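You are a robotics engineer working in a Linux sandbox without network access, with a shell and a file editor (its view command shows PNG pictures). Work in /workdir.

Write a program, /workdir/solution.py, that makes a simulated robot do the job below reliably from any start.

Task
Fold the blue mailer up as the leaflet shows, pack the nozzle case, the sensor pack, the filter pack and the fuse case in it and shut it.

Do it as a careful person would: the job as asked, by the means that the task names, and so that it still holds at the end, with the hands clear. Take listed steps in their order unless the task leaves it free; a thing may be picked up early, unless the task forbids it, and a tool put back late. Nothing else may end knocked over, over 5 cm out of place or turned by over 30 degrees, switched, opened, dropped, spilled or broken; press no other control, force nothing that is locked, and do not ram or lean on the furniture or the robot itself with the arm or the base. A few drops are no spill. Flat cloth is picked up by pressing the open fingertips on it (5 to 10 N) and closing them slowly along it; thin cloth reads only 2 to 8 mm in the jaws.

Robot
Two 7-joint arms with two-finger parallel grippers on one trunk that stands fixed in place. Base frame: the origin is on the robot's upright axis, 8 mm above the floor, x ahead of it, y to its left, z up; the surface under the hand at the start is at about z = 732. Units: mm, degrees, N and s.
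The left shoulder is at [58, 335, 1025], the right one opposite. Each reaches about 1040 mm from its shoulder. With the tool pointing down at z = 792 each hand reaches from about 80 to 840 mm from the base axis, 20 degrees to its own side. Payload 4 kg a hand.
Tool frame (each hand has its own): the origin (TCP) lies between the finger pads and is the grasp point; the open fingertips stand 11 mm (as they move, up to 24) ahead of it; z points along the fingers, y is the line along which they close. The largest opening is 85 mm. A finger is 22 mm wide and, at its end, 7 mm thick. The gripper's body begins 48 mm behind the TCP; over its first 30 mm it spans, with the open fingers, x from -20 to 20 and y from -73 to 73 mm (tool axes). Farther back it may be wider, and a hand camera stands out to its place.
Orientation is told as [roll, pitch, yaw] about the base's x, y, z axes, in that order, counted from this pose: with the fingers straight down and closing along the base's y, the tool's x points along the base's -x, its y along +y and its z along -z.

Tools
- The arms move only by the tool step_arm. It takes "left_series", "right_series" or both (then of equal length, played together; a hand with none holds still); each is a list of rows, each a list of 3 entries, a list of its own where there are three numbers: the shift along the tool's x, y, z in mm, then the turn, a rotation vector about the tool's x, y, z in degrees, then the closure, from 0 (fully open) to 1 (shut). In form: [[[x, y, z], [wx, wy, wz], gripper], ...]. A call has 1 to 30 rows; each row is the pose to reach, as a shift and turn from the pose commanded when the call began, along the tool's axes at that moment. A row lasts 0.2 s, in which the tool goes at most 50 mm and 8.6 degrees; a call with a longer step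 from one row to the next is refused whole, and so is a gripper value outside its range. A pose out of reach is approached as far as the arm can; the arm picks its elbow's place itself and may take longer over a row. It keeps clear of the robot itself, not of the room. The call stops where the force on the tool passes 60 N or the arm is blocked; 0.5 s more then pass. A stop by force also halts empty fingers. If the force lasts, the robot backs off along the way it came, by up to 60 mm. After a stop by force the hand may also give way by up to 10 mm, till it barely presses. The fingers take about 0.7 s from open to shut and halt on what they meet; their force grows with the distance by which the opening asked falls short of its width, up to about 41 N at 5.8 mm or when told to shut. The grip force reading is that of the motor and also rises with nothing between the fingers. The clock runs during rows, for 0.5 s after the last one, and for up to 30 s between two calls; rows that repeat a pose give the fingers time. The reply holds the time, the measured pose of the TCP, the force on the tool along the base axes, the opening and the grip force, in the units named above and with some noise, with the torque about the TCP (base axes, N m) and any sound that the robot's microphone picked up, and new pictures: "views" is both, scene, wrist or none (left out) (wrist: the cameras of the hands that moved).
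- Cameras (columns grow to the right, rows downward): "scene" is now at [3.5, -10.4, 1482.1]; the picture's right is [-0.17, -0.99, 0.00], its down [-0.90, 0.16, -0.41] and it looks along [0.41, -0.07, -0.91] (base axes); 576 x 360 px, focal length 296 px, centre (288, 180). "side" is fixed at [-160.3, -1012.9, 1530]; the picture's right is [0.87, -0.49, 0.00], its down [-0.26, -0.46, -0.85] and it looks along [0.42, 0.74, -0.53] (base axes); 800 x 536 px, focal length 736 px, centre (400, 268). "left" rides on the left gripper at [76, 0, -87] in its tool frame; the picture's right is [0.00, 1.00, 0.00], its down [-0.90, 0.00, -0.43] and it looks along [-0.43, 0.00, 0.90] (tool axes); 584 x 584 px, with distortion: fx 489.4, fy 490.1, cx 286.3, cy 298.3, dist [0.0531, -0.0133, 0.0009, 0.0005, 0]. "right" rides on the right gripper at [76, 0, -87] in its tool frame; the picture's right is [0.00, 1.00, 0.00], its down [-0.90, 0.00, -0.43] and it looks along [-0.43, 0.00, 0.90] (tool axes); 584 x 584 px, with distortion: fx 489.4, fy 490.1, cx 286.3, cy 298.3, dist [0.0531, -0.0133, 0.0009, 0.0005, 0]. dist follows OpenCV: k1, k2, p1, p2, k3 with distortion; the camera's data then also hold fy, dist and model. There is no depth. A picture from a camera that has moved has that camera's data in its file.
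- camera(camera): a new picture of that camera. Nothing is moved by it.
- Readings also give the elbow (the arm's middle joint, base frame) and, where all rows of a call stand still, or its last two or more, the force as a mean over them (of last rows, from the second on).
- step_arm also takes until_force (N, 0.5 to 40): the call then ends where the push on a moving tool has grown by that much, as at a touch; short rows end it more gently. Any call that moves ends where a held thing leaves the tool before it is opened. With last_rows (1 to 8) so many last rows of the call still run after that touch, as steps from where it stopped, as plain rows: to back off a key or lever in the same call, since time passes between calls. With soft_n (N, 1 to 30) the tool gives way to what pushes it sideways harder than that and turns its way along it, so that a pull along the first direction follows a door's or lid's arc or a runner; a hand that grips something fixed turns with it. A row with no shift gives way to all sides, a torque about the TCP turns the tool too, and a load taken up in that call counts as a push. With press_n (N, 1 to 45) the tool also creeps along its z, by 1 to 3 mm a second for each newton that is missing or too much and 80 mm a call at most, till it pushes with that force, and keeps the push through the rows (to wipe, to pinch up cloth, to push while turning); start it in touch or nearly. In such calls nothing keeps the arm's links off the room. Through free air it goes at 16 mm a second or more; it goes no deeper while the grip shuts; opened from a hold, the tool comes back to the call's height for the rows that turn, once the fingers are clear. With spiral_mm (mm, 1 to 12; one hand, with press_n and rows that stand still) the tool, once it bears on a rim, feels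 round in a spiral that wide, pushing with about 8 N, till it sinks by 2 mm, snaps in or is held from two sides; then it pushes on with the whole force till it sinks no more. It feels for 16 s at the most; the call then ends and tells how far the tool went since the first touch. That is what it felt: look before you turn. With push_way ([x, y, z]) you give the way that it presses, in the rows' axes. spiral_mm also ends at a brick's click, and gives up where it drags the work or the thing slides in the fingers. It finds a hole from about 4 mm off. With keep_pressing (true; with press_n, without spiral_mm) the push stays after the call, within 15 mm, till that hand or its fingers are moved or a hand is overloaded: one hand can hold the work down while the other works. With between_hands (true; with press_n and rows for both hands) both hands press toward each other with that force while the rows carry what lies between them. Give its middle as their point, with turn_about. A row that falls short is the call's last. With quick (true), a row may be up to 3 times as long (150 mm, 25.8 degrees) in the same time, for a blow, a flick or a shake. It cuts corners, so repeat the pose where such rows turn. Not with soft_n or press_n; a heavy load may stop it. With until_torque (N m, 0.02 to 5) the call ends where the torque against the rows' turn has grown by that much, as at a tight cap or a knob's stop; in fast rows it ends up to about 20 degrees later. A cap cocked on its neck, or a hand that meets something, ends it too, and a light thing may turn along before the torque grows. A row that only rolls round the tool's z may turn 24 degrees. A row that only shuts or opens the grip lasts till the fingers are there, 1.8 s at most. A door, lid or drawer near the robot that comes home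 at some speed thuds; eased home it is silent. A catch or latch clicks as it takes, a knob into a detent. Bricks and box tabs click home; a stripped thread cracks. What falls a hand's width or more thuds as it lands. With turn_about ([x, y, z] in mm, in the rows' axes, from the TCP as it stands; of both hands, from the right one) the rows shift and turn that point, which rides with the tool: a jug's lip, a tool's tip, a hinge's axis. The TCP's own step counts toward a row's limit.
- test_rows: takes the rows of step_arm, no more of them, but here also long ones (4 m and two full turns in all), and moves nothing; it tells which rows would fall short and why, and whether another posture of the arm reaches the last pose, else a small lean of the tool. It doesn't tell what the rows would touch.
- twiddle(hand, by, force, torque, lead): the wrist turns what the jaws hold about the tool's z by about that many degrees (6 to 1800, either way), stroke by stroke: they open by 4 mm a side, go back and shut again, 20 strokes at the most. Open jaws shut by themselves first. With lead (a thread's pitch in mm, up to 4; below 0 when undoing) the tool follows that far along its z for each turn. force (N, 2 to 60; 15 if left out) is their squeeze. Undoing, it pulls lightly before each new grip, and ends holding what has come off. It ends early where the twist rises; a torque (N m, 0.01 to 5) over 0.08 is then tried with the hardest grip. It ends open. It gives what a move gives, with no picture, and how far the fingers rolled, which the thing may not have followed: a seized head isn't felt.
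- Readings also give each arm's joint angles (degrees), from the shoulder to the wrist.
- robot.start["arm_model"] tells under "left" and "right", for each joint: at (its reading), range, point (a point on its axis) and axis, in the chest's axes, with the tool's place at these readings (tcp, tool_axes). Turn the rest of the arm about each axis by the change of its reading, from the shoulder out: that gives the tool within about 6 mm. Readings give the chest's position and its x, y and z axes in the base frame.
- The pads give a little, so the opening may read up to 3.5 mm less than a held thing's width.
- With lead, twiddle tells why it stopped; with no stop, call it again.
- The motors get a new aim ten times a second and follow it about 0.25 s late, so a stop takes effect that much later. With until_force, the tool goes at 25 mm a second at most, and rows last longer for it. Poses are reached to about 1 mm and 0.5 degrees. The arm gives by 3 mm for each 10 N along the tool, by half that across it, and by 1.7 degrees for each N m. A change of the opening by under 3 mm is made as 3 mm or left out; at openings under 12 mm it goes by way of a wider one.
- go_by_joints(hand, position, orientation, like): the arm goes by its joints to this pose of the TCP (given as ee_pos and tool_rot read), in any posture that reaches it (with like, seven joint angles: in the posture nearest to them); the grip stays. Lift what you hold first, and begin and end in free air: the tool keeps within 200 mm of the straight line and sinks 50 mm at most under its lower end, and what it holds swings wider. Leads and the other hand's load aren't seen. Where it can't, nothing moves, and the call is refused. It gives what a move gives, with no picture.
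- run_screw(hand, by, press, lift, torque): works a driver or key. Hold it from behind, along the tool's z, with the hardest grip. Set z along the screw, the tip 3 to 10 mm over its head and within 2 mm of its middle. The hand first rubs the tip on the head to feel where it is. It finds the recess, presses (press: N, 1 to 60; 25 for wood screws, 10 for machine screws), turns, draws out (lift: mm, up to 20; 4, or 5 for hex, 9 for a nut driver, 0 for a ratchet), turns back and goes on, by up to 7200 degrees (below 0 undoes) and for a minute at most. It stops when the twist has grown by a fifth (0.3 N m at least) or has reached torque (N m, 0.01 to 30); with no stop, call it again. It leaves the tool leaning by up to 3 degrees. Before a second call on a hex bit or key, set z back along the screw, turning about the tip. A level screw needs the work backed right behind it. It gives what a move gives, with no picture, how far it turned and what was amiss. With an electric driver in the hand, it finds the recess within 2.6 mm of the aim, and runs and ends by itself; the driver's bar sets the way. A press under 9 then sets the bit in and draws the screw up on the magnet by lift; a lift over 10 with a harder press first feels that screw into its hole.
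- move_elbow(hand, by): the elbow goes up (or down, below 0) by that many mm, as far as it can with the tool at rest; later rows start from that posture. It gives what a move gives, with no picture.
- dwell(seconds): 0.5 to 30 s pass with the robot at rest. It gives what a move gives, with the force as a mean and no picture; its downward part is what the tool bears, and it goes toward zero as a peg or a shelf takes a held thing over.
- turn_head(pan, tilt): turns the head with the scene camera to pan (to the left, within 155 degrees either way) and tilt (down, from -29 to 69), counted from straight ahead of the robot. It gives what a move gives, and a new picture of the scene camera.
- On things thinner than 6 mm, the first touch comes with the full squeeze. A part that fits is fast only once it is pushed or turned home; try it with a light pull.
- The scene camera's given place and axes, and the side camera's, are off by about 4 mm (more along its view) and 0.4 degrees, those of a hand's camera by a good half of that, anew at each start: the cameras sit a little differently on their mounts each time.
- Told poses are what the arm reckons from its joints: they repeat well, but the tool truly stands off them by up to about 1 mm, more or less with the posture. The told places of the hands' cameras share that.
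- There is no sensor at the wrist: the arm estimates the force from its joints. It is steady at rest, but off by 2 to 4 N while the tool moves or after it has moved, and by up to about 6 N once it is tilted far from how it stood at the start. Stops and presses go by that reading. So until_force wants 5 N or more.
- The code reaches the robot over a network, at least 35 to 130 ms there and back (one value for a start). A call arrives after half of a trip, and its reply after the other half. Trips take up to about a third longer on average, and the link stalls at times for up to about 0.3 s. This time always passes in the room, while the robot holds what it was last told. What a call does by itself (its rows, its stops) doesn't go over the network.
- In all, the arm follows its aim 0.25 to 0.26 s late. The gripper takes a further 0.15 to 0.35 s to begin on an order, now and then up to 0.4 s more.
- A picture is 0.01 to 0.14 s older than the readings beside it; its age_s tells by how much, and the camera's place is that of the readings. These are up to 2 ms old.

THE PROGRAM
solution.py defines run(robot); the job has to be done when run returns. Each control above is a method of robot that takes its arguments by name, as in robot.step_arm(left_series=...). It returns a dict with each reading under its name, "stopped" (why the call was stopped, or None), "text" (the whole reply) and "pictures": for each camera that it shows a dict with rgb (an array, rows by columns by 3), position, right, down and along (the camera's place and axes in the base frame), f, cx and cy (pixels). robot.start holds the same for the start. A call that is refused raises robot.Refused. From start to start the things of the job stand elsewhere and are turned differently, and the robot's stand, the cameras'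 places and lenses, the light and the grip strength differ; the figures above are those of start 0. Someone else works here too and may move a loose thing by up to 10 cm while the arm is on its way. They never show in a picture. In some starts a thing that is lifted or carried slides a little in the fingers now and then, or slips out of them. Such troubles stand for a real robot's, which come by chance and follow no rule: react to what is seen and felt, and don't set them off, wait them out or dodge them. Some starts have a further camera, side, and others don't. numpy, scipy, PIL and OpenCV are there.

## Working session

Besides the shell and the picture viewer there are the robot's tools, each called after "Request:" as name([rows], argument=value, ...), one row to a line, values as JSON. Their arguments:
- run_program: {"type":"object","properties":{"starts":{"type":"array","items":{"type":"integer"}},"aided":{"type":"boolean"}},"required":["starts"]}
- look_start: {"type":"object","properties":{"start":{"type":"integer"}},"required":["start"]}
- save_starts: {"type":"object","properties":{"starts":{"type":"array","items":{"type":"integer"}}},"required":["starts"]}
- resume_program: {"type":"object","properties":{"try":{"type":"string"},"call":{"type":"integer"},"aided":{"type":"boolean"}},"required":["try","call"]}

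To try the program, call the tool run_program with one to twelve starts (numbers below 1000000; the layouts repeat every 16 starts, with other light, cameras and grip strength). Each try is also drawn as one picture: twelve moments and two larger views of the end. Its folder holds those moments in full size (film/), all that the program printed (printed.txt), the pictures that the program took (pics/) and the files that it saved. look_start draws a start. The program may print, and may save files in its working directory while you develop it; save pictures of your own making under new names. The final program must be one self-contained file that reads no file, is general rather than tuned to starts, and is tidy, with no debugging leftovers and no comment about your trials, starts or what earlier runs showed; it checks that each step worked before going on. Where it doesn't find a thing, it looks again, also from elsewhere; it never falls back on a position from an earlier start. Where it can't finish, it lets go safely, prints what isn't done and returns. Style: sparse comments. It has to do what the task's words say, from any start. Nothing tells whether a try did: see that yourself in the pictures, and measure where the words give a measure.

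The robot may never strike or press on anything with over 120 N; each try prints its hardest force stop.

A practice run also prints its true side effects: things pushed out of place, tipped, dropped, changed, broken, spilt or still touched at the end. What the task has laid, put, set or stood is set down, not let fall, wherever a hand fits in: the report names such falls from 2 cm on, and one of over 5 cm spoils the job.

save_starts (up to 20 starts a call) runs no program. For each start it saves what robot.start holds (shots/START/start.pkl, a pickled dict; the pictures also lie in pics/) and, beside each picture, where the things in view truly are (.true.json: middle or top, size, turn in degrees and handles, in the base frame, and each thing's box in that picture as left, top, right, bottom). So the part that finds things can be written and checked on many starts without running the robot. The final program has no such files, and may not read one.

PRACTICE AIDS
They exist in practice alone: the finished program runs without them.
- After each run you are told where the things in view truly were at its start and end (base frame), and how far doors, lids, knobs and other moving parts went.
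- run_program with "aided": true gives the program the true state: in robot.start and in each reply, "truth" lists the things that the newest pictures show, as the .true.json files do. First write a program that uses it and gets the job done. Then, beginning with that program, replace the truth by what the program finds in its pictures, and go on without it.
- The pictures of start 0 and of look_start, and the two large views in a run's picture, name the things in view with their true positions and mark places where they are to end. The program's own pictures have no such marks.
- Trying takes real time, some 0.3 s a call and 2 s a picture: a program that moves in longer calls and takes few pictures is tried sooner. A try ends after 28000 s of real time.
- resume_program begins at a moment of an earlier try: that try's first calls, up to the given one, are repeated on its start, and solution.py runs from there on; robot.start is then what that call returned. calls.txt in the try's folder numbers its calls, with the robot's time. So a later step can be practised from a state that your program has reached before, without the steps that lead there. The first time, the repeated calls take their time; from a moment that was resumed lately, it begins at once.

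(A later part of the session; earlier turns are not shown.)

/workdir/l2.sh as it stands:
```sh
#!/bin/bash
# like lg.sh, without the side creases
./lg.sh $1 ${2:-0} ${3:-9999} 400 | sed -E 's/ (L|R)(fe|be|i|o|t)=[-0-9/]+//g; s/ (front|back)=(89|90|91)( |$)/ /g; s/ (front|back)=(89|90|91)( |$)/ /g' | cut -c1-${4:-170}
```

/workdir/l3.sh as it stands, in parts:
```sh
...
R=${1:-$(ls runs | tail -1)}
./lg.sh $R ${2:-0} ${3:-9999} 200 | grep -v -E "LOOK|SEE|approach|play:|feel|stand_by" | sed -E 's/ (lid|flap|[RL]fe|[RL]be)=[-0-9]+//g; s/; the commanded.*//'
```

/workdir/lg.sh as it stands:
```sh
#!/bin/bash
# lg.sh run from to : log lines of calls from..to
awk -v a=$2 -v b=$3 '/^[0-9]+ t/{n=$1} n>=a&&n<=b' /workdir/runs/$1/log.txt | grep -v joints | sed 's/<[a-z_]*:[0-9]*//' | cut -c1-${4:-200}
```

Request:
run_program(starts=[1,4,14,15,9,3,12,13], aided=true)

```text
start 1: the program ran to its end; ended at 709 s after 477 calls; force stops 0; side effects: none; picture: runs/074_start1/film.png
truly, at the start (base frame, mm): blue mailer middle [376.0, -106.0, 743.0], turned -56.0 degrees; nozzle case middle [346.0, 289.0, 749.0], turned -134.0 degrees; blue mailer inside top [380.0, -104.0, 744.0], turned -56.0 degrees; sensor pack middle [596.0, 182.0, 750.0], turned -180.0 degrees; filter pack middle [285.0, -460.0, 749.0], turned 57.0 degrees; fuse case middle [288.0, -335.0, 749.0], turned 86.0 degrees; blue mailer right inner wall middle [483.0, -264.0, 743.0], turned to 0.0 degrees (shut 90.0, open 0.0); blue mailer tuck flap middle [582.0, 33.0, 743.0], turned to -0.0 degrees (shut 90.0, open 0.0); blue mailer right wall top middle [465.0, -238.0, 743.0], turned to 0.0 degrees (shut 90.0, open 0.0); blue mailer left lid wing middle [457.0, 78.0,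 743.0], turned to 0.0 degrees (shut 90.0, open 0.0); blue mailer lid middle [516.0, -12.0, 743.0], turned to -0.0 degrees (shut 90.0, open 0.0); blue mailer right outer wall middle [447.0, -211.0, 743.0], turned to -0.0 degrees (shut 90.0, open 0.0); blue mailer right front ear middle [374.0, -252.0, 743.0], turned to -0.0 degrees (shut 90.0, open 0.0); blue mailer left back ear middle [379.0, 40.0, 743.0], turned to 0.0 degrees (shut 90.0, open 0.0); blue mailer right back ear middle [513.0, -158.0, 743.0], turned to 0.0 degrees (shut 90.0, open 0.0); blue mailer back wall middle [447.0, -58.0, 743.0], turned to -0.0 degrees (shut 90.0, open 0.0)
truly, at the end (base frame, mm): blue mailer middle [450.0, 5.0, 743.0], turned -90.0 degrees; nozzle case middle [455.0, 63.0, 752.0], turned 180.0 degrees; blue mailer inside top [454.0, 5.0, 744.0], turned -90.0 degrees; sensor pack middle [453.0, -57.0, 753.0], turned -2.0 degrees; filter pack middle [474.0, 1.0, 752.0], turned -90.0 degrees; fuse case middle [431.0, 1.0, 752.0], turned -90.0 degrees; blue mailer right wall top middle [449.0, -90.0, 800.0], turned to 93.0 degrees (shut 90.0, open 0.0); blue mailer left wall top middle [451.0, 100.0, 800.0], turned to 91.9 degrees (shut 90.0, open 0.0); blue mailer left lid wing middle [451.0, 92.0, 777.0], turned to 88.9 degrees (shut 90.0, open 0.0); blue mailer right lid wing middle [450.0, -80.0, 777.0], turned to 94.6 degrees (shut 90.0, open 0.0); blue mailer right outer wall middle [449.0, -94.0, 772.0], turned to 89.5 degrees (shut 90.0, open 0.0); blue mailer left outer wall middle [451.0, 103.0, 772.0], turned to 89.5 degrees (shut 90.0, open 0.0); blue mailer right inner wall middle [449.0, -86.0, 771.0], turned to 86.3 degrees (shut 90.0, open 0.0); blue mailer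 left inner wall middle [451.0, 96.0, 772.0], turned to 87.4 degrees (shut 90.0, open 0.0); blue mailer left front ear middle [419.0, 100.0, 770.0], turned to 89.5 degrees (shut 90.0, open 0.0); blue mailer right back ear middle [480.0, -90.0, 769.0], turned to 89.5 degrees (shut 90.0, open 0.0)
truly, parts that move: blue mailer right inner wall turns from 90 (shut) to 0 (open) degrees: 0 at the start, 0 to 103.8 on the way, 86.3 at the end; blue mailer tuck flap turns from 90 (shut) to 0 (open) degrees: -0 at the start, -0 to 95.6 on the way, 88.3 at the end; blue mailer right wall top turns from 90 (shut) to 0 (open) degrees: 0 at the start, 0 to 98.7 on the way, 93 at the end; blue mailer left lid wing turns from 90 (shut) to 0 (open) degrees: 0 at the start, 0 to 156 on the way, 88.9 at the end; blue mailer lid turns from 90 (shut) to 0 (open) degrees: -0 at the start, -66.8 to 91.3 on the way, 91.2 at the end; blue mailer right outer wall turns from 90 (shut) to 0 (open) degrees: -0 at the start, -0 to 90.5 on the way, 89.5 at the end; blue mailer right front ear turns from 90 (shut) to 0 (open) degrees: -0 at the start, -25.4 to 162.8 on the way, 89.5 at the end; blue mailer left back ear turns from 90 (shut) to 0 (open) degrees: 0 at the start, -60.2 to 158.3 on the way, 89.5 at the end
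tries 0:1@33 1:1@107 2:1@130 3:1@161 4:1@183 5:1@219 6:1@252 7:1@269 8:1@286 9:1@304 10:1@332 11:1@369 12:1@408 13:1@447 14:1@477

start 4: the program ran to its end; ended at 756 s after 500 calls; force stops 0; side effects: none; picture: runs/074_start4/film.png
truly, at the start (base frame, mm): blue mailer middle [511.0, 222.0, 735.0], turned -174.0 degrees; nozzle case middle [335.0, 392.0, 742.0], turned 86.0 degrees; blue mailer inside top [512.0, 218.0, 737.0], turned -174.0 degrees; sensor pack middle [400.0, 384.0, 742.0], turned -79.0 degrees; filter pack middle [336.0, 89.0, 742.0], turned -86.0 degrees; fuse case middle [372.0, -98.0, 742.0], turned 74.0 degrees; blue mailer right lid wing middle [423.0, 41.0, 735.0], turned to 0.0 degrees (shut 90.0, open 0.0); blue mailer right back ear middle [402.0, 125.0, 735.0], turned to 0.0 degrees (shut 90.0, open 0.0); blue mailer lid middle [530.0, 54.0, 735.0], turned to -0.0 degrees (shut 90.0, open 0.0); blue mailer tuck flap middle [539.0, -25.0, 735.0], turned to -0.0 degrees (shut 90.0, open 0.0); blue mailer front wall middle [502.0, 306.0, 735.0], turned to 0.0 degrees (shut 90.0, open 0.0); blue mailer back wall middle [521.0, 137.0, 735.0], turned to -0.0 degrees (shut 90.0, open 0.0); blue mailer right wall top middle [353.0, 204.0, 735.0], turned to 0.0 degrees (shut 90.0, open 0.0); blue mailer right inner wall middle [322.0, 201.0, 735.0], turned to 0.0 degrees (shut 90.0, open 0.0); blue mailer right outer wall middle [385.0, 208.0, 735.0], turned to -0.0 degrees (shut 90.0, open 0.0); blue mailer left front ear middle [621.0, 318.0, 735.0], turned to -0.0 degrees (shut 90.0, open 0.0)
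truly, at the end (base frame, mm): blue mailer middle [446.0, 3.0, 735.0], turned -92.0 degrees; blue mailer inside top [450.0, 3.0, 737.0], turned -92.0 degrees; sensor pack middle [447.0, -60.0, 745.0], turned 177.0 degrees; filter pack middle [472.0, -3.0, 745.0], turned 87.0 degrees; fuse case middle [429.0, 0.0, 745.0], turned -93.0 degrees; blue mailer left wall top middle [450.0, 99.0, 792.0], turned to 92.4 degrees (shut 90.0, open 0.0); blue mailer right wall top middle [443.0, -92.0, 792.0], turned to 92.4 degrees (shut 90.0, open 0.0); blue mailer left lid wing middle [450.0, 90.0, 769.0], turned to 91.9 degrees (shut 90.0, open 0.0); blue mailer left outer wall middle [450.0, 102.0, 764.0], turned to 89.5 degrees (shut 90.0, open 0.0); blue mailer right lid wing middle [444.0, -83.0, 769.0], turned to 92.0 degrees (shut 90.0, open 0.0); blue mailer right outer wall middle [443.0, -95.0, 764.0], turned to 89.5 degrees (shut 90.0, open 0.0); blue mailer left inner wall middle [450.0, 95.0, 764.0], turned to 86.9 degrees (shut 90.0, open 0.0); blue mailer left front ear middle [418.0, 100.0, 763.0], turned to 89.5 degrees (shut 90.0, open 0.0); blue mailer right inner wall middle [443.0, -88.0, 764.0], turned to 86.9 degrees (shut 90.0, open 0.0); blue mailer right front ear middle [411.0, -90.0, 763.0], turned to 89.5 degrees (shut 90.0, open 0.0); blue mailer right back ear middle [474.0, -93.0, 762.0], turned to 89.5 degrees (shut 90.0, open 0.0)
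truly, parts that move: blue mailer right lid wing turns from 90 (shut) to 0 (open) degrees: 0 at the start, 0 to 161.9 on the way, 92 at the end; blue mailer right back ear turns from 90 (shut) to 0 (open) degrees: 0 at the start, -58.6 to 158 on the way, 89.5 at the end; blue mailer lid turns from 90 (shut) to 0 (open) degrees: -0 at the start, -66.1 to 91.5 on the way, 91.4 at the end; blue mailer tuck flap turns from 90 (shut) to 0 (open) degrees: -0 at the start, -0 to 96.1 on the way, 88.1 at the end; blue mailer front wall turns from 90 (shut) to 0 (open) degrees: 0 at the start, 0 to 144.9 on the way, 89.4 at the end; blue mailer back wall turns from 90 (shut) to 0 (open) degrees: -0 at the start, -0 to 155.1 on the way, 91 at the end; blue mailer right wall top turns from 90 (shut) to 0 (open) degrees: 0 at the start, 0 to 99.2 on the way, 92.4 at the end; blue mailer right inner wall turns from 90 (shut) to 0 (open) degrees: 0 at the start, 0 to 110.3 on the way, 86.9 at the end
Setback: stopped in row 4 (left hand): the held thing left the tool; the commanded pose is now the measured one
tries 0:1@35 1:1@148 2:1@172 3:1@203 4:1@225 5:1@260 6:1@293 7:1@310 8:1@327 9:1@345 10:1@373 11:1@409 12:1@438 13:1@467 14:1@500

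start 14: the program ran to its end; ended at 741 s after 480 calls; force stops 0; side effects: none; picture: runs/074_start14/film.png
truly, at the start (base frame, mm): blue mailer middle [544.0, 34.0, 748.0], turned -101.0 degrees; nozzle case middle [778.0, 274.0, 754.0], turned -15.0 degrees; blue mailer inside top [548.0, 34.0, 749.0], turned -101.0 degrees; sensor pack middle [649.0, 326.0, 755.0], turned -52.0 degrees; filter pack middle [415.0, -312.0, 754.0], turned 150.0 degrees; fuse case middle [515.0, -245.0, 754.0], turned -119.0 degrees; blue mailer right inner wall middle [509.0, -152.0, 748.0], turned to 0.0 degrees (shut 90.0, open 0.0); blue mailer right wall top middle [514.0, -122.0, 748.0], turned to 0.0 degrees (shut 90.0, open 0.0); blue mailer right outer wall middle [520.0, -90.0, 748.0], turned to -0.0 degrees (shut 90.0, open 0.0); blue mailer right back ear middle [604.0, -99.0, 748.0], turned to 0.0 degrees (shut 90.0, open 0.0); blue mailer left front ear middle [485.0, 168.0, 748.0], turned to -0.0 degrees (shut 90.0, open 0.0); blue mailer right front ear middle [440.0, -68.0, 748.0], turned to -0.0 degrees (shut 90.0, open 0.0); blue mailer left wall top middle [574.0, 190.0, 748.0], turned to 0.0 degrees (shut 90.0, open 0.0); blue mailer left inner wall middle [580.0, 221.0, 748.0], turned to 0.0 degrees (shut 90.0, open 0.0); blue mailer left outer wall middle [568.0, 159.0, 748.0], turned to -0.0 degrees (shut 90.0, open 0.0); blue mailer right lid wing middle [690.0, -103.0, 748.0], turned to 0.0 degrees (shut 90.0, open 0.0)
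truly, at the end (base frame, mm): blue mailer middle [456.0, 3.0, 748.0], turned -90.0 degrees; nozzle case middle [460.0, 63.0, 757.0], turned -180.0 degrees; blue mailer inside top [460.0, 3.0, 749.0], turned -90.0 degrees; sensor pack middle [459.0, -58.0, 758.0], turned 180.0 degrees; filter pack middle [482.0, 1.0, 757.0], turned -90.0 degrees; fuse case middle [440.0, 1.0, 757.0], turned 90.0 degrees; blue mailer left wall top middle [456.0, 98.0, 805.0], turned to 91.5 degrees (shut 90.0, open 0.0); blue mailer right wall top middle [456.0, -92.0, 805.0], turned to 92.8 degrees (shut 90.0, open 0.0); blue mailer left lid wing middle [457.0, 88.0, 782.0], turned to 95.6 degrees (shut 90.0, open 0.0); blue mailer right lid wing middle [456.0, -82.0, 782.0], turned to 96.6 degrees (shut 90.0, open 0.0); blue mailer right outer wall middle [456.0, -95.0, 777.0], turned to 89.5 degrees (shut 90.0, open 0.0); blue mailer left outer wall middle [456.0, 102.0, 777.0], turned to 89.5 degrees (shut 90.0, open 0.0); blue mailer left inner wall middle [456.0, 94.0, 777.0], turned to 87.8 degrees (shut 90.0, open 0.0); blue mailer right inner wall middle [456.0, -88.0, 777.0], turned to 86.5 degrees (shut 90.0, open 0.0); blue mailer left front ear middle [424.0, 98.0, 775.0], turned to 89.5 degrees (shut 90.0, open 0.0); blue mailer right front ear middle [424.0, -92.0, 775.0], turned to 89.5 degrees (shut 90.0, open 0.0)
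truly, parts that move: blue mailer right inner wall turns from 90 (shut) to 0 (open) degrees: 0 at the start, 0 to 108.7 on the way, 86.5 at the end; blue mailer right wall top turns from 90 (shut) to 0 (open) degrees: 0 at the start, 0 to 99 on the way, 92.8 at the end; blue mailer right outer wall turns from 90 (shut) to 0 (open) degrees: -0 at the start, -0 to 90.5 on the way, 89.5 at the end; blue mailer right back ear turns from 90 (shut) to 0 (open) degrees: 0 at the start, -36.7 to 159.5 on the way, 89.5 at the end; blue mailer left front ear turns from 90 (shut) to 0 (open) degrees: -0 at the start, -14.5 to 159 on the way, 89.5 at the end; blue mailer right front ear turns from 90 (shut) to 0 (open) degrees: -0 at the start, -14.5 to 162.2 on the way, 89.5 at the end; blue mailer left wall top turns from 90 (shut) to 0 (open) degrees: 0 at the start, 0 to 98.9 on the way, 91.5 at the end; blue mailer left inner wall turns from 90 (shut) to 0 (open) degrees: 0 at the start, 0 to 109.4 on the way, 87.8 at the end
tries 0:1@33 1:1@120 2:1@144 3:1@175 4:1@197 5:1@233 6:1@266 7:1@283 8:1@300 9:1@318 10:1@357 11:1@393 12:1@421 13:1@450 14:1@480

start 15: the program ran to its end; ended at 698 s after 447 calls; force stops 0; side effects: none; picture: runs/074_start15/film.png
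truly, at the start (base frame, mm): blue mailer middle [530.0, -27.0, 744.0], turned -130.0 degrees; nozzle case middle [427.0, 334.0, 750.0], turned -32.0 degrees; blue mailer inside top [533.0, -30.0, 745.0], turned -130.0 degrees; sensor pack middle [428.0, 240.0, 751.0], turned -134.0 degrees; filter pack middle [462.0, -331.0, 750.0], turned 120.0 degrees; fuse case middle [665.0, -325.0, 750.0], turned -69.0 degrees; blue mailer right back ear middle [516.0, -172.0, 744.0], turned to 0.0 degrees (shut 90.0, open 0.0); blue mailer right lid wing middle [589.0, -219.0, 744.0], turned to 0.0 degrees (shut 90.0, open 0.0); blue mailer right inner wall middle [406.0, -172.0, 744.0], turned to 0.0 degrees (shut 90.0, open 0.0); blue mailer right wall top middle [427.0, -148.0, 744.0], turned to 0.0 degrees (shut 90.0, open 0.0); blue mailer right outer wall middle [447.0, -124.0, 744.0], turned to -0.0 degrees (shut 90.0, open 0.0); blue mailer back wall middle [594.0, -82.0, 744.0], turned to -0.0 degrees (shut 90.0, open 0.0); blue mailer left front ear middle [544.0, 118.0, 744.0], turned to -0.0 degrees (shut 90.0, open 0.0); blue mailer lid middle [658.0, -136.0, 744.0], turned to -0.0 degrees (shut 90.0, open 0.0); blue mailer right front ear middle [388.0, -64.0, 744.0], turned to -0.0 degrees (shut 90.0, open 0.0); blue mailer front wall middle [465.0, 28.0, 744.0], turned to 0.0 degrees (shut 90.0, open 0.0)
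truly, at the end (base frame, mm): blue mailer middle [461.0, 3.0, 744.0], turned -89.0 degrees; nozzle case middle [462.0, 60.0, 753.0], turned -178.0 degrees; blue mailer inside top [465.0, 3.0, 745.0], turned -89.0 degrees; sensor pack middle [464.0, -61.0, 754.0], turned -180.0 degrees; filter pack middle [487.0, -1.0, 753.0], turned -89.0 degrees; fuse case middle [444.0, -2.0, 753.0], turned 91.0 degrees; blue mailer right wall top middle [462.0, -93.0, 800.0], turned to 92.8 degrees (shut 90.0, open 0.0); blue mailer left wall top middle [459.0, 98.0, 801.0], turned to 91.4 degrees (shut 90.0, open 0.0); blue mailer right lid wing middle [463.0, -84.0, 777.0], turned to 90.1 degrees (shut 90.0, open 0.0); blue mailer left lid wing middle [460.0, 90.0, 777.0], turned to 88.9 degrees (shut 90.0, open 0.0); blue mailer right outer wall middle [462.0, -96.0, 772.0], turned to 89.5 degrees (shut 90.0, open 0.0); blue mailer left outer wall middle [459.0, 101.0, 772.0], turned to 89.5 degrees (shut 90.0, open 0.0); blue mailer right inner wall middle [462.0, -89.0, 772.0], turned to 86.4 degrees (shut 90.0, open 0.0); blue mailer right front ear middle [430.0, -93.0, 771.0], turned to 89.5 degrees (shut 90.0, open 0.0); blue mailer left inner wall middle [459.0, 94.0, 772.0], turned to 87.9 degrees (shut 90.0, open 0.0); blue mailer left front ear middle [427.0, 97.0, 771.0], turned to 89.5 degrees (shut 90.0, open 0.0)
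truly, parts that move: blue mailer right back ear turns from 90 (shut) to 0 (open) degrees: 0 at the start, -41.8 to 160.6 on the way, 89.5 at the end; blue mailer right lid wing turns from 90 (shut) to 0 (open) degrees: 0 at the start, 0 to 158.4 on the way, 90.1 at the end; blue mailer right inner wall turns from 90 (shut) to 0 (open) degrees: 0 at the start, 0 to 108.9 on the way, 86.4 at the end; blue mailer right wall top turns from 90 (shut) to 0 (open) degrees: 0 at the start, 0 to 98.6 on the way, 92.8 at the end; blue mailer right outer wall turns from 90 (shut) to 0 (open) degrees: -0 at the start, -0 to 90.5 on the way, 89.5 at the end; blue mailer back wall turns from 90 (shut) to 0 (open) degrees: -0 at the start, -0 to 150.5 on the way, 90.9 at the end; blue mailer left front ear turns from 90 (shut) to 0 (open) degrees: -0 at the start, -19.8 to 159.9 on the way, 89.5 at the end; blue mailer lid turns from 90 (shut) to 0 (open) degrees: -0 at the start, -59 to 91.5 on the way, 91.5 at the end
tries 0:1@33 1:1@94 2:1@118 3:1@148 4:1@170 5:1@207 6:1@240 7:1@257 8:1@274 9:1@292 10:1@320 11:1@356 12:1@385 13:1@414 14:1@447

start 9: the program ran to its end; ended at 998 s after 624 calls; force stops 0; side effects: none; picture: runs/074_start9/film.png
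truly, at the start (base frame, mm): blue mailer middle [543.0, 7.0, 732.0], turned -54.0 degrees; nozzle case middle [592.0, 297.0, 739.0], turned 178.0 degrees; blue mailer inside top [546.0, 10.0, 734.0], turned -54.0 degrees; sensor pack middle [718.0, 265.0, 739.0], turned 85.0 degrees; filter pack middle [754.0, -191.0, 739.0], turned 102.0 degrees; fuse case middle [621.0, -326.0, 739.0], turned -72.0 degrees; blue mailer left inner wall middle [431.0, 161.0, 732.0], turned to 0.0 degrees (shut 90.0, open 0.0); blue mailer left back ear middle [540.0, 154.0, 732.0], turned to 0.0 degrees (shut 90.0, open 0.0); blue mailer left wall top middle [449.0, 136.0, 732.0], turned to 0.0 degrees (shut 90.0, open 0.0); blue mailer left outer wall middle [468.0, 110.0, 732.0], turned to -0.0 degrees (shut 90.0, open 0.0); blue mailer left lid wing middle [616.0, 194.0, 732.0], turned to 0.0 degrees (shut 90.0, open 0.0); blue mailer right front ear middle [546.0, -139.0, 732.0], turned to -0.0 degrees (shut 90.0, open 0.0); blue mailer front wall middle [475.0, -43.0, 732.0], turned to 0.0 degrees (shut 90.0, open 0.0); blue mailer left front ear middle [405.0, 55.0, 732.0], turned to -0.0 degrees (shut 90.0, open 0.0); blue mailer right outer wall middle [618.0, -95.0, 732.0], turned to -0.0 degrees (shut 90.0, open 0.0); blue mailer right wall top middle [637.0, -121.0, 732.0], turned to 0.0 degrees (shut 90.0, open 0.0)
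truly, at the end (base frame, mm): blue mailer middle [469.0, -1.0, 732.0], turned -89.0 degrees; nozzle case middle [473.0, 57.0, 742.0], turned -178.0 degrees; blue mailer inside top [473.0, -1.0, 734.0], turned -89.0 degrees; sensor pack middle [474.0, -62.0, 742.0], turned 0.0 degrees; filter pack middle [497.0, -4.0, 742.0], turned 92.0 degrees; fuse case middle [455.0, -5.0, 742.0], turned 92.0 degrees; blue mailer right wall top middle [471.0, -96.0, 789.0], turned to 93.0 degrees (shut 90.0, open 0.0); blue mailer left wall top middle [468.0, 94.0, 789.0], turned to 91.0 degrees (shut 90.0, open 0.0); blue mailer right lid wing middle [472.0, -87.0, 766.0], turned to 93.1 degrees (shut 90.0, open 0.0); blue mailer right outer wall middle [472.0, -100.0, 761.0], turned to 89.5 degrees (shut 90.0, open 0.0); blue mailer left lid wing middle [468.0, 85.0, 766.0], turned to 92.6 degrees (shut 90.0, open 0.0); blue mailer right inner wall middle [471.0, -92.0, 761.0], turned to 86.3 degrees (shut 90.0, open 0.0); blue mailer right front ear middle [440.0, -97.0, 760.0], turned to 89.5 degrees (shut 90.0, open 0.0); blue mailer left outer wall middle [467.0, 97.0, 761.0], turned to 89.5 degrees (shut 90.0, open 0.0); blue mailer left inner wall middle [468.0, 90.0, 761.0], turned to 88.2 degrees (shut 90.0, open 0.0); blue mailer left front ear middle [436.0, 93.0, 760.0], turned to 89.5 degrees (shut 90.0, open 0.0)
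truly, parts that move: blue mailer left inner wall turns from 90 (shut) to 0 (open) degrees: 0 at the start, 0 to 102.8 on the way, 88.2 at the end; blue mailer left back ear turns from 90 (shut) to 0 (open) degrees: 0 at the start, -44.1 to 159.2 on the way, 89.5 at the end; blue mailer left wall top turns from 90 (shut) to 0 (open) degrees: 0 at the start, 0 to 98.4 on the way, 91 at the end; blue mailer left outer wall turns from 90 (shut) to 0 (open) degrees: -0 at the start, -0 to 90.5 on the way, 89.5 at the end; blue mailer left lid wing turns from 90 (shut) to 0 (open) degrees: 0 at the start, 0 to 161.6 on the way, 92.6 at the end; blue mailer right front ear turns from 90 (shut) to 0 (open) degrees: -0 at the start, -20.2 to 162.2 on the way, 89.5 at the end; blue mailer front wall turns from 90 (shut) to 0 (open) degrees: 0 at the start, 0 to 143.6 on the way, 89.4 at the end; blue mailer left front ear turns from 90 (shut) to 0 (open) degrees: -0 at the start, -20.2 to 160.4 on the way, 89.5 at the end
Setback: the fingers find nothing to press on
Setback: stopped in row 23 (left hand): the held thing left the tool; the commanded pose is now the measured one
Setback: stopped in row 8 (left hand): the held thing left the tool; the commanded pose is now the measured one
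Setback: stopped in row 22 (right hand): the held thing left the tool; the commanded pose is now the measured one
tries 0:1@35 1:1@114 2:1@139 3:1@170 4:1@192 5:1@228 6:2@296 7:1@313 8:1@330 9:1@348 10:3@428 11:1@492 12:2@564 13:1@593 14:1@624

start 3: the program ran to its end; ended at 688 s after 456 calls; force stops 0; side effects: none; picture: runs/074_start3/film.png
truly, at the start (base frame, mm): blue mailer middle [442.0, 14.0, 738.0], turned -126.0 degrees; nozzle case middle [497.0, 453.0, 744.0], turned 24.0 degrees; blue mailer inside top [445.0, 11.0, 739.0], turned -126.0 degrees; sensor pack middle [363.0, 446.0, 745.0], turned 120.0 degrees; filter pack middle [439.0, -247.0, 744.0], turned 44.0 degrees; fuse case middle [536.0, -302.0, 744.0], turned -31.0 degrees; blue mailer lid middle [579.0, -84.0, 738.0], turned to -0.0 degrees (shut 90.0, open 0.0); blue mailer back wall middle [511.0, -36.0, 738.0], turned to -0.0 degrees (shut 90.0, open 0.0); blue mailer right lid wing middle [517.0, -173.0, 738.0], turned to 0.0 degrees (shut 90.0, open 0.0); blue mailer right back ear middle [441.0, -132.0, 738.0], turned to 0.0 degrees (shut 90.0, open 0.0); blue mailer tuck flap middle [644.0, -131.0, 738.0], turned to -0.0 degrees (shut 90.0, open 0.0); blue mailer left lid wing middle [643.0, 3.0, 738.0], turned to 0.0 degrees (shut 90.0, open 0.0); blue mailer right outer wall middle [368.0, -90.0, 738.0], turned to -0.0 degrees (shut 90.0, open 0.0); blue mailer left back ear middle [580.0, 62.0, 738.0], turned to 0.0 degrees (shut 90.0, open 0.0); blue mailer right wall top middle [350.0, -116.0, 738.0], turned to 0.0 degrees (shut 90.0, open 0.0); blue mailer right inner wall middle [331.0, -141.0, 738.0], turned to 0.0 degrees (shut 90.0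, open 0.0)
truly, at the end (base frame, mm): blue mailer middle [448.0, -8.0, 738.0], turned -88.0 degrees; nozzle case middle [451.0, 49.0, 747.0], turned -176.0 degrees; blue mailer inside top [452.0, -8.0, 739.0], turned -88.0 degrees; sensor pack middle [456.0, -71.0, 748.0], turned 1.0 degrees; filter pack middle [476.0, -11.0, 747.0], turned 92.0 degrees; fuse case middle [432.0, -14.0, 747.0], turned 92.0 degrees; blue mailer right wall top middle [452.0, -103.0, 795.0], turned to 93.0 degrees (shut 90.0, open 0.0); blue mailer left wall top middle [445.0, 87.0, 795.0], turned to 85.3 degrees (shut 90.0, open 0.0); blue mailer right lid wing middle [452.0, -93.0, 772.0], turned to 96.3 degrees (shut 90.0, open 0.0); blue mailer right outer wall middle [452.0, -106.0, 766.0], turned to 89.5 degrees (shut 90.0, open 0.0); blue mailer right inner wall middle [452.0, -99.0, 766.0], turned to 86.3 degrees (shut 90.0, open 0.0); blue mailer right front ear middle [420.0, -104.0, 765.0], turned to 89.5 degrees (shut 90.0, open 0.0); blue mailer left lid wing middle [446.0, 78.0, 772.0], turned to 91.8 degrees (shut 90.0, open 0.0); blue mailer left outer wall middle [445.0, 90.0, 766.0], turned to 89.5 degrees (shut 90.0, open 0.0); blue mailer left inner wall middle [445.0, 83.0, 767.0], turned to 93.9 degrees (shut 90.0, open 0.0); blue mailer right back ear middle [483.0, -102.0, 764.0], turned to 89.5 degrees (shut 90.0, open 0.0)
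truly, parts that move: blue mailer lid turns from 90 (shut) to 0 (open) degrees: -0 at the start, -60.8 to 91.4 on the way, 91.4 at the end; blue mailer back wall turns from 90 (shut) to 0 (open) degrees: -0 at the start, -0 to 151.5 on the way, 91 at the end; blue mailer right lid wing turns from 90 (shut) to 0 (open) degrees: 0 at the start, 0 to 168.8 on the way, 96.3 at the end; blue mailer right back ear turns from 90 (shut) to 0 (open) degrees: 0 at the start, -45.7 to 160.7 on the way, 89.5 at the end; blue mailer tuck flap turns from 90 (shut) to 0 (open) degrees: -0 at the start, -0 to 94.7 on the way, 88.1 at the end; blue mailer left lid wing turns from 90 (shut) to 0 (open) degrees: 0 at the start, 0 to 161.8 on the way, 91.8 at the end; blue mailer right outer wall turns from 90 (shut) to 0 (open) degrees: -0 at the start, -0 to 90.5 on the way, 89.5 at the end; blue mailer left back ear turns from 90 (shut) to 0 (open) degrees: 0 at the start, -45.7 to 159.5 on the way, 89.5 at the end
tries 0:1@33 1:1@107 2:1@131 3:1@161 4:1@183 5:1@219 6:1@251 7:1@268 8:1@285 9:1@303 10:1@332 11:1@368 12:1@396 13:1@424 14:1@456

start 12: the program ran to its end; ended at 728 s after 465 calls; force stops 0; side effects: none; picture: runs/074_start12/film.png
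truly, at the start (base frame, mm): blue mailer middle [523.0, 98.0, 734.0], turned 107.0 degrees; nozzle case middle [352.0, 352.0, 741.0], turned 169.0 degrees; blue mailer inside top [520.0, 96.0, 736.0], turned 107.0 degrees; sensor pack middle [491.0, 456.0, 741.0], turned 135.0 degrees; filter pack middle [368.0, -182.0, 741.0], turned -10.0 degrees; fuse case middle [450.0, -196.0, 741.0], turned -168.0 degrees; blue mailer right inner wall middle [469.0, 280.0, 734.0], turned to 0.0 degrees (shut 90.0, open 0.0); blue mailer right wall top middle [478.0, 250.0, 734.0], turned to 0.0 degrees (shut 90.0, open 0.0); blue mailer right front ear middle [569.0, 236.0, 734.0], turned to -0.0 degrees (shut 90.0, open 0.0); blue mailer right outer wall middle [487.0, 219.0, 734.0], turned to -0.0 degrees (shut 90.0, open 0.0); blue mailer left lid wing middle [392.0, -54.0, 734.0], turned to 0.0 degrees (shut 90.0, open 0.0); blue mailer lid middle [362.0, 49.0, 734.0], turned to -0.0 degrees (shut 90.0, open 0.0); blue mailer left back ear middle [477.0, -41.0, 734.0], turned to 0.0 degrees (shut 90.0, open 0.0); blue mailer tuck flap middle [286.0, 27.0, 734.0], turned to -0.0 degrees (shut 90.0, open 0.0); blue mailer right back ear middle [409.0, 188.0, 734.0], turned to 0.0 degrees (shut 90.0, open 0.0); blue mailer back wall middle [442.0, 73.0, 734.0], turned to -0.0 degrees (shut 90.0, open 0.0)
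truly, at the end (base frame, mm): blue mailer middle [454.0, 2.0, 734.0], turned -91.0 degrees; nozzle case middle [461.0, 60.0, 744.0], turned -1.0 degrees; blue mailer inside top [458.0, 2.0, 736.0], turned -91.0 degrees; sensor pack middle [456.0, -60.0, 744.0], turned -2.0 degrees; filter pack middle [477.0, -2.0, 744.0], turned 89.0 degrees; fuse case middle [435.0, -2.0, 744.0], turned -91.0 degrees; blue mailer left wall top middle [455.0, 97.0, 791.0], turned to 91.4 degrees (shut 90.0, open 0.0); blue mailer right wall top middle [452.0, -93.0, 791.0], turned to 92.7 degrees (shut 90.0, open 0.0); blue mailer left lid wing middle [456.0, 88.0, 768.0], turned to 93.5 degrees (shut 90.0, open 0.0); blue mailer left outer wall middle [456.0, 101.0, 763.0], turned to 89.5 degrees (shut 90.0, open 0.0); blue mailer right lid wing middle [453.0, -83.0, 768.0], turned to 94.9 degrees (shut 90.0, open 0.0); blue mailer right outer wall middle [452.0, -96.0, 763.0], turned to 89.5 degrees (shut 90.0, open 0.0); blue mailer left inner wall middle [455.0, 93.0, 763.0], turned to 87.9 degrees (shut 90.0, open 0.0); blue mailer left front ear middle [424.0, 98.0, 762.0], turned to 89.6 degrees (shut 90.0, open 0.0); blue mailer right inner wall middle [452.0, -89.0, 763.0], turned to 86.6 degrees (shut 90.0, open 0.0); blue mailer right front ear middle [420.0, -92.0, 762.0], turned to 89.5 degrees (shut 90.0, open 0.0)
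truly, parts that move: blue mailer right inner wall turns from 90 (shut) to 0 (open) degrees: 0 at the start, 0 to 109.2 on the way, 86.6 at the end; blue mailer right wall top turns from 90 (shut) to 0 (open) degrees: 0 at the start, 0 to 99 on the way, 92.7 at the end; blue mailer right front ear turns from 90 (shut) to 0 (open) degrees: -0 at the start, -21.1 to 162.9 on the way, 89.5 at the end; blue mailer right outer wall turns from 90 (shut) to 0 (open) degrees: -0 at the start, -0 to 90.4 on the way, 89.5 at the end; blue mailer left lid wing turns from 90 (shut) to 0 (open) degrees: 0 at the start, 0 to 162.2 on the way, 93.5 at the end; blue mailer lid turns from 90 (shut) to 0 (open) degrees: -0 at the start, -68.8 to 91.5 on the way, 91.5 at the end; blue mailer left back ear turns from 90 (shut) to 0 (open) degrees: 0 at the start, -68.9 to 158.3 on the way, 89.5 at the end; blue mailer tuck flap turns from 90 (shut) to 0 (open) degrees: -0 at the start, -0 to 95.8 on the way, 88 at the end
tries 0:1@33 1:1@108 2:1@132 3:1@166 4:1@188 5:1@225 6:1@259 7:1@276 8:1@293 9:1@311 10:1@340 11:1@376 12:1@404 13:1@432 14:1@465

start 13: the program ran to its end; ended at 767 s after 503 calls; force stops 0; side effects: none; picture: runs/074_start13/film.png
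truly, at the start (base frame, mm): blue mailer middle [507.0, 91.0, 738.0], turned -179.0 degrees; nozzle case middle [687.0, 251.0, 745.0], turned -117.0 degrees; blue mailer inside top [507.0, 87.0, 740.0], turned -179.0 degrees; sensor pack middle [491.0, 280.0, 745.0], turned -47.0 degrees; filter pack middle [645.0, -293.0, 745.0], turned -80.0 degrees; fuse case middle [362.0, -270.0, 745.0], turned 20.0 degrees; blue mailer tuck flap middle [512.0, -157.0, 738.0], turned to -0.0 degrees (shut 90.0, open 0.0); blue mailer lid middle [510.0, -77.0, 738.0], turned to -0.0 degrees (shut 90.0, open 0.0); blue mailer right lid wing middle [402.0, -80.0, 738.0], turned to 0.0 degrees (shut 90.0, open 0.0); blue mailer left lid wing middle [618.0, -76.0, 738.0], turned to 0.0 degrees (shut 90.0, open 0.0); blue mailer front wall middle [505.0, 176.0, 738.0], turned to 0.0 degrees (shut 90.0, open 0.0); blue mailer back wall middle [508.0, 6.0, 738.0], turned to -0.0 degrees (shut 90.0, open 0.0); blue mailer right front ear middle [385.0, 173.0, 738.0], turned to -0.0 degrees (shut 90.0, open 0.0); blue mailer right back ear middle [389.0, 5.0, 738.0], turned to 0.0 degrees (shut 90.0, open 0.0); blue mailer left front ear middle [625.0, 178.0, 738.0], turned to -0.0 degrees (shut 90.0, open 0.0); blue mailer left back ear middle [628.0, 10.0, 738.0], turned to 0.0 degrees (shut 90.0, open 0.0)
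truly, at the end (base frame, mm): blue mailer middle [451.0, -5.0, 738.0], turned -89.0 degrees; nozzle case middle [452.0, 53.0, 748.0], turned -177.0 degrees; blue mailer inside top [455.0, -5.0, 740.0], turned -89.0 degrees; sensor pack middle [453.0, -68.0, 748.0], turned 178.0 degrees; filter pack middle [478.0, -9.0, 748.0], turned 91.0 degrees; fuse case middle [435.0, -9.0, 748.0], turned 91.0 degrees; blue mailer right wall top middle [453.0, -100.0, 795.0], turned to 93.0 degrees (shut 90.0, open 0.0); blue mailer left wall top middle [450.0, 90.0, 795.0], turned to 92.0 degrees (shut 90.0, open 0.0); blue mailer left lid wing middle [451.0, 81.0, 772.0], turned to 93.4 degrees (shut 90.0, open 0.0); blue mailer right lid wing middle [453.0, -90.0, 772.0], turned to 95.6 degrees (shut 90.0, open 0.0); blue mailer right outer wall middle [453.0, -103.0, 767.0], turned to 89.5 degrees (shut 90.0, open 0.0); blue mailer left outer wall middle [450.0, 94.0, 767.0], turned to 89.5 degrees (shut 90.0, open 0.0); blue mailer left inner wall middle [450.0, 87.0, 767.0], turned to 87.3 degrees (shut 90.0, open 0.0); blue mailer right inner wall middle [452.0, -96.0, 767.0], turned to 86.3 degrees (shut 90.0, open 0.0); blue mailer right front ear middle [421.0, -100.0, 766.0], turned to 89.5 degrees (shut 90.0, open 0.0); blue mailer left front ear middle [418.0, 90.0, 766.0], turned to 89.5 degrees (shut 90.0, open 0.0)
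truly, parts that move: blue mailer tuck flap turns from 90 (shut) to 0 (open) degrees: -0 at the start, -0 to 95.7 on the way, 88 at the end; blue mailer lid turns from 90 (shut) to 0 (open) degrees: -0 at the start, -66.5 to 91.5 on the way, 91.5 at the end; blue mailer right lid wing turns from 90 (shut) to 0 (open) degrees: 0 at the start, 0 to 168.5 on the way, 95.6 at the end; blue mailer left lid wing turns from 90 (shut) to 0 (open) degrees: 0 at the start, 0 to 162.1 on the way, 93.4 at the end; blue mailer front wall turns from 90 (shut) to 0 (open) degrees: 0 at the start, 0 to 143.9 on the way, 89.4 at the end; blue mailer back wall turns from 90 (shut) to 0 (open) degrees: -0 at the start, -0 to 156 on the way, 90.9 at the end; blue mailer right front ear turns from 90 (shut) to 0 (open) degrees: -0 at the start, -20.9 to 163.7 on the way, 89.5 at the end; blue mailer right back ear turns from 90 (shut) to 0 (open) degrees: 0 at the start, -61.6 to 158.2 on the way, 89.5 at the end
Setback: stopped in row 5 (right hand): the held thing left the tool; the commanded pose is now the measured one
Setback: stopped in row 5 (left hand): the held thing left the tool; the commanded pose is now the measured one
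tries 0:1@33 1:1@124 2:1@148 3:1@179 4:1@201 5:1@237 6:1@270 7:1@287 8:1@304 9:1@322 10:2@377 11:1@413 12:1@442 13:1@470 14:1@503
```

```bash
cd /workdir && cp p[1-9]*.py keep/ && ./l2.sh 074_start9 349 564 175 | grep -v -E "LOOK|stand_by" | sed -E 's/ (Lw|Rw|lid|flap)=[-0-9]+//g; s/; the commanded.*//; s/ M-?[0-9],-?[0-9] y-?[0-9]//' | head -150
```

```text
349 t584 travel:4 |l -296.3,131.4,105.5 w84.8 F-2,0,1
  SEE 350 l noz 593,297 e1,-0
351 t586 travel:4 |l -296.2,131.6,40.4 w52.0 F-1,-1,1
  SEE 352 l noz 593,297 e1,-0
353 t587 travel:4 |l -296.0,132.7,30.9 w52.0 F-2,-1,2
354 t589 pick:24 |l -295.3,132.1,5.6 w52.0 F-0,-0,0
355 t590 pick:25 |l -295.5,132.6,6.5 w36.0 F1,0,1
    ~~ 359 nozzle case 593,297,739 -> 485,221,739 tilt 0
    >> 359 stopped in row 23 (left hand): the held thing left the tool
359 t596 carry:3 |l -212.2,-0.5,30.6 w33.6 F-1,0,-1
!! Setback: stopped in row 23 (left hand): the held thing left the tool
360 t598 withdraw:10 |r 157.8,-15.6,229.9 w85.0 F1,2,1
361 t600 withdraw:10 |l -212.2,-0.6,141.5 w33.6 F0,0,1
  SEE 366 s noz 484,221 e-1,0 fil 755,-190 e1,1 sen 842,-507 e146,-847
367 t611 travel:4 |l -223.6,21.4,105.8 w85.0 F-1,-0,-0
  SEE 368 l noz 485,221 e-0,0
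369 t617 travel:4 |l -223.0,22.0,41.3 w53.6 F-1,-1,1
  SEE 370 l noz 484,220 e-1,-1
371 t618 travel:4 |l -222.7,21.1,31.5 w53.6 F-2,1,1
372 t620 pick:24 |l -222.2,20.9,5.4 w53.6 F-1,-0,1
373 t621 pick:25 |l -222.5,20.8,6.7 w36.0 F-0,-0,2
    ~~ 374 nozzle case 484,221,739 -> 484,305,739 tilt 0
374 t624 carry:3 |l -306.3,23.7,6.8 w36.0 F-1,1,0
375 t626 set_aside:11 |l -306.4,23.7,117.0 w85.0 F-2,-1,-0
  SEE 376 l noz 484,304 e-1,-1
377 t632 travel:4 |l -161.6,-4.6,229.5 w85.0 F-0,-0,0
  SEE 381 s noz 484,306 e-1,1 fil 755,-190 e1,1 fus 621,-326 e0,-0
382 t640 travel:4 |l -306.6,23.8,105.5 w85.0 F-2,-1,1
  SEE 383 l noz 484,304 e-1,-1
384 t642 travel:4 |l -305.8,24.2,40.6 w52.4 F-1,1,2
  SEE 385 l noz 484,304 e-1,-1
386 t643 travel:4 |l -306.1,23.6,30.7 w52.4 F-0,-0,1
387 t644 pick:24 |l -305.9,23.9,6.0 w52.4 F-2,-0,2
388 t646 pick:25 |l -305.4,23.6,6.5 w36.0 F-1,-0,1
    ~~ 392 nozzle case 485,305,739 -> 469,256,739 tilt 0
    >> 392 stopped in row 8 (left hand): the held thing left the tool
392 t648 carry:3 |l -234.4,-5.8,30.0 w32.0 F-0,0,1
!! Setback: stopped in row 8 (left hand): the held thing left the tool
393 t650 withdraw:10 |r 158.1,-14.5,230.0 w85.0 F2,2,1
394 t653 withdraw:10 |l -234.6,-6.2,140.4 w32.0 F0,-1,1
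  SEE 399 s fil 755,-190 e1,1 noz 468,256 e-1,0 fus 621,-326 e0,0
400 t664 travel:4 |l -258.9,6.5,106.4 w85.0 F-0,-0,-0
  SEE 401 l noz 469,256 e-0,0
402 t665 travel:4 |l -258.7,6.9,41.2 w52.0 F-1,-0,1
  SEE 403 l noz 469,257 e0,1
404 t666 travel:4 |l -259.0,7.3,31.1 w52.0 F-1,-0,1
405 t668 pick:24 |l -259.0,7.8,6.2 w52.0 F-0,-0,1
406 t669 pick:25 |l -259.0,7.5,6.4 w36.0 F-1,1,1
    ~~ 410 nozzle case 469,256,739 -> 447,199,763 tilt 0
    ~~ 411 nozzle case 447,199,763 -> 474,38,811 tilt 0
411 t679 carry:3 |l -40.1,4.0,78.2 w36.0 F-1,-1,0
  SLIDE -1.9 -1.7,0.4,-1.9 tilt 0
    ~~ 415 nozzle case 474,38,811 -> 471,39,750 tilt 0
415 t682 carry:3 |l -40.6,1.2,17.0 w36.0 F-1,0,1
416 t683 carry:3 |l -41.2,1.5,9.3 w36.0 F-1,1,1
417 t686 put_in:22 |l -41.6,2.4,78.1 w41.2 F-0,1,1
418 t687 put_in:27 |l -0.2,-20.5,109.7 w85.0 F-1,0,0
  SEE 421 l noz 472,41 e0,0
422 t691 put_in:30 |l -159.8,-40.2,199.8 w85.0 F-0,1,0
== CHECKPOINT 11 call 428: pack the sensor pack
429 t706 travel:4 |r 520.5,364.8,106.2 w85.0 F-0,2,1
  SEE 430 r MISSED sensor pack
431 t708 travel:4 |r 519.5,364.5,236.0 w85.0 F-1,3,1
  SEE 432 r MISSED sensor pack
437 t714 travel:4 |r 157.5,-15.0,230.7 w85.0 F0,1,2
  SEE 438 r noz 473,43 e1,2 MISSED sensor pack
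440 t723 travel:4 |r -0.6,-19.5,110.5 w85.0 F0,2,0
  SEE 441 r noz 473,42 e1,1 MISSED sensor pack
442 t727 travel:4 |r 248.1,-77.0,270.5 w85.0 F0,2,1
  SEE 443 r MISSED sensor pack
444 t729 travel:4 |r 282.0,82.4,270.5 w85.0 F-0,3,1
  SEE 445 r fus 622,-326 e1,0 MISSED sensor pack
446 t732 travel:4 |r 459.8,-23.1,270.0 w85.0 F0,0,0
  SEE 447 r MISSED sensor pack
448 t737 travel:4 |r 157.2,-14.3,229.8 w85.0 F-0,1,2
449 t738 travel:4 |l -161.5,-5.8,230.5 w85.0 F0,0,1
  SEE 450 l noz 472,40 e-0,-1 MISSED sensor pack
452 t747 travel:4 |l 0.6,-20.2,111.0 w85.0 F-1,0,1
  SEE 453 l noz 472,42 e0,1 MISSED sensor pack
454 t751 travel:4 |l -251.9,-62.1,270.8 w85.0 F-2,-1,0
  SEE 455 l MISSED sensor pack
456 t753 travel:4 |l -276.1,98.7,270.6 w85.0 F-1,0,0
  SEE 457 l sen 696,340 e-0,0
458 t758 travel:4 |l -161.9,-5.7,231.0 w85.0 F-1,-0,0
459 t760 travel:4 |r 157.6,-14.6,230.4 w85.0 F0,2,1
460 t765 travel:4 |l -332.8,236.6,107.2 w85.0 F0,0,2
  SEE 461 l sen 696,340 e-0,-0
462 t767 travel:4 |l -332.0,235.6,41.7 w44.4 F-1,-1,0
  SEE 463 l sen 696,339 e-0,-1
464 t768 travel:4 |l -331.1,235.9,31.4 w44.4 F-0,-0,0
465 t770 pick:24 |l -331.6,236.9,6.4 w44.4 F-1,-0,3
466 t771 pick:25 |l -331.9,236.5,7.4 w27.6 F-1,-1,1
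    ~~ 470 sensor pack 696,340,739 -> 475,-42,811 tilt 0
470 t778 carry:3 |l 43.2,3.4,78.3 w27.6 F-2,1,2
  SLIDE -1.3 -1.1,0.4,-0.8 tilt 0
    ~~ 474 sensor pack 475,-42,810 -> 473,-42,750 tilt 0
474 t780 carry:3 |l 42.5,2.2,17.7 w27.6 F-0,0,-0
475 t782 carry:3 |l 42.1,2.3,10.2 w27.6 F-1,2,2
476 t784 put_in:22 |l 42.3,2.1,78.9 w33.2 F-0,0,1
477 t786 travel:4 |l 0.0,-20.7,109.9 w85.0 F-1,0,1
478 t787 approach:2 |l 4.1,3.3,79.1 w0.0 F-1,-1,1
480 t790 spread_packs:5 |l 4.3,3.3,9.7 w0.0 F-1,0,0 
    ~~ 481 nozzle case 472,41,742 -> 472,57,742 tilt 0
    ~~ 481 sensor pack 473,-42,742 -> 474,-60,742 tilt 0
481 t794 spread_packs:6 |l 4.5,3.7,79.0 w45.2 F-1,-0,0
482 t796 put_in:27 |l 0.1,-20.7,109.9 w85.0 F-0,0,1
  SEE 485 l noz 473,57 e1,0 sen 475,-60 e1,-0
486 t799 put_in:30 |l -160.6,-40.3,200.7 w85.0 F-0,0,0
== CHECKPOINT 12 call 492: pack the filter pack
493 t813 travel:4 |r 197.9,280.1,106.6 w85.0 F-1,0,1
  SEE 494 r fil 756,-192 e2,-1
495 t814 travel:4 |r 199.0,280.6,41.0 w72.4 F0,1,0
  SEE 496 r fil 756,-191 e2,-0
497 t816 travel:4 |r 198.5,280.7,32.4 w72.4 F0,1,1
498 t817 pick:24 |r 198.9,281.4,6.2 w72.4 F1,2,-0
499 t819 pick:25 |r 199.0,281.1,7.3 w55.6 F1,2,-1
    ~~ 500 filter pack 754,-191,739 -> 687,-224,739 tilt 0
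500 t822 carry:3 |r 229.6,212.5,7.9 w55.6 F0,3,0
501 t825 set_aside:11 |r 230.1,211.6,116.4 w85.0 F-0,1,1
  SEE 502 r fil 688,-224 e1,-1
503 t826 travel:4 |r 229.2,212.2,105.7 w85.0 F-1,1,0
  SEE 504 r fil 689,-224 e2,-1
505 t828 travel:4 |r 228.8,212.8,40.7 w72.0 F0,0,2
  SEE 506 r fil 689,-224 e2,-1
507 t829 travel:4 |r 229.1,213.1,30.4 w72.0 F-0,1,0
508 t831 pick:24 |r 229.0,212.9,5.4 w72.0 F0,2,0
509 t833 pick:25 |r 229.0,213.1,6.0 w55.2 F1,1,1
    ~~ 513 filter pack 687,-223,739 -> 519,-208,739 tilt 0
    >> 513 stopped in row 22 (right hand): the held thing left the tool
513 t839 carry:3 |r 203.2,7.8,28.6 w52.0 F-0,1,0
!! Setback: stopped in row 22 (right hand): the held thing left the tool
514 t840 withdraw:10 |l -161.5,-5.4,229.9 w85.0 F-1,-0,1
515 t843 withdraw:10 |r 203.7,7.4,138.9 w52.0 F1,1,-0
521 t855 travel:4 |r 208.9,43.1,105.9 w84.8 F-0,1,1
  SEE 522 r fil 520,-209 e1,-1
523 t856 travel:4 |r 209.2,44.2,41.2 w72.0 F0,1,0
  SEE 524 r fil 520,-209 e1,-1
525 t858 travel:4 |r 210.2,44.9,31.3 w72.0 F1,1,0
526 t860 pick:24 |r 210.5,44.7,7.4 w72.0 F0,2,-0
527 t861 pick:25 |r 210.3,44.7,7.0 w55.6 F1,1,1
    ~~ 528 filter pack 519,-208,739 -> 514,-303,740 tilt 0
528 t864 carry:3 |r 304.9,37.6,8.2 w55.6 F0,1,0
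529 t866 set_aside:11 |r 304.7,38.2,117.3 w85.0 F0,1,-0
  SEE 530 r fil 516,-304 e1,-1
531 t869 travel:4 |r 157.3,-14.6,229.9 w85.0 F-1,3,0
536 t874 travel:4 |r 303.5,37.1,107.0 w85.0 F1,1,1
  SEE 537 r fil 516,-304 e1,-1
538 t876 travel:4 |r 303.6,37.7,42.4 w72.4 F0,1,1
  SEE 539 r fil 516,-304 e1,-1
540 t877 travel:4 |r 303.4,38.0,31.9 w72.4 F0,2,-1
```

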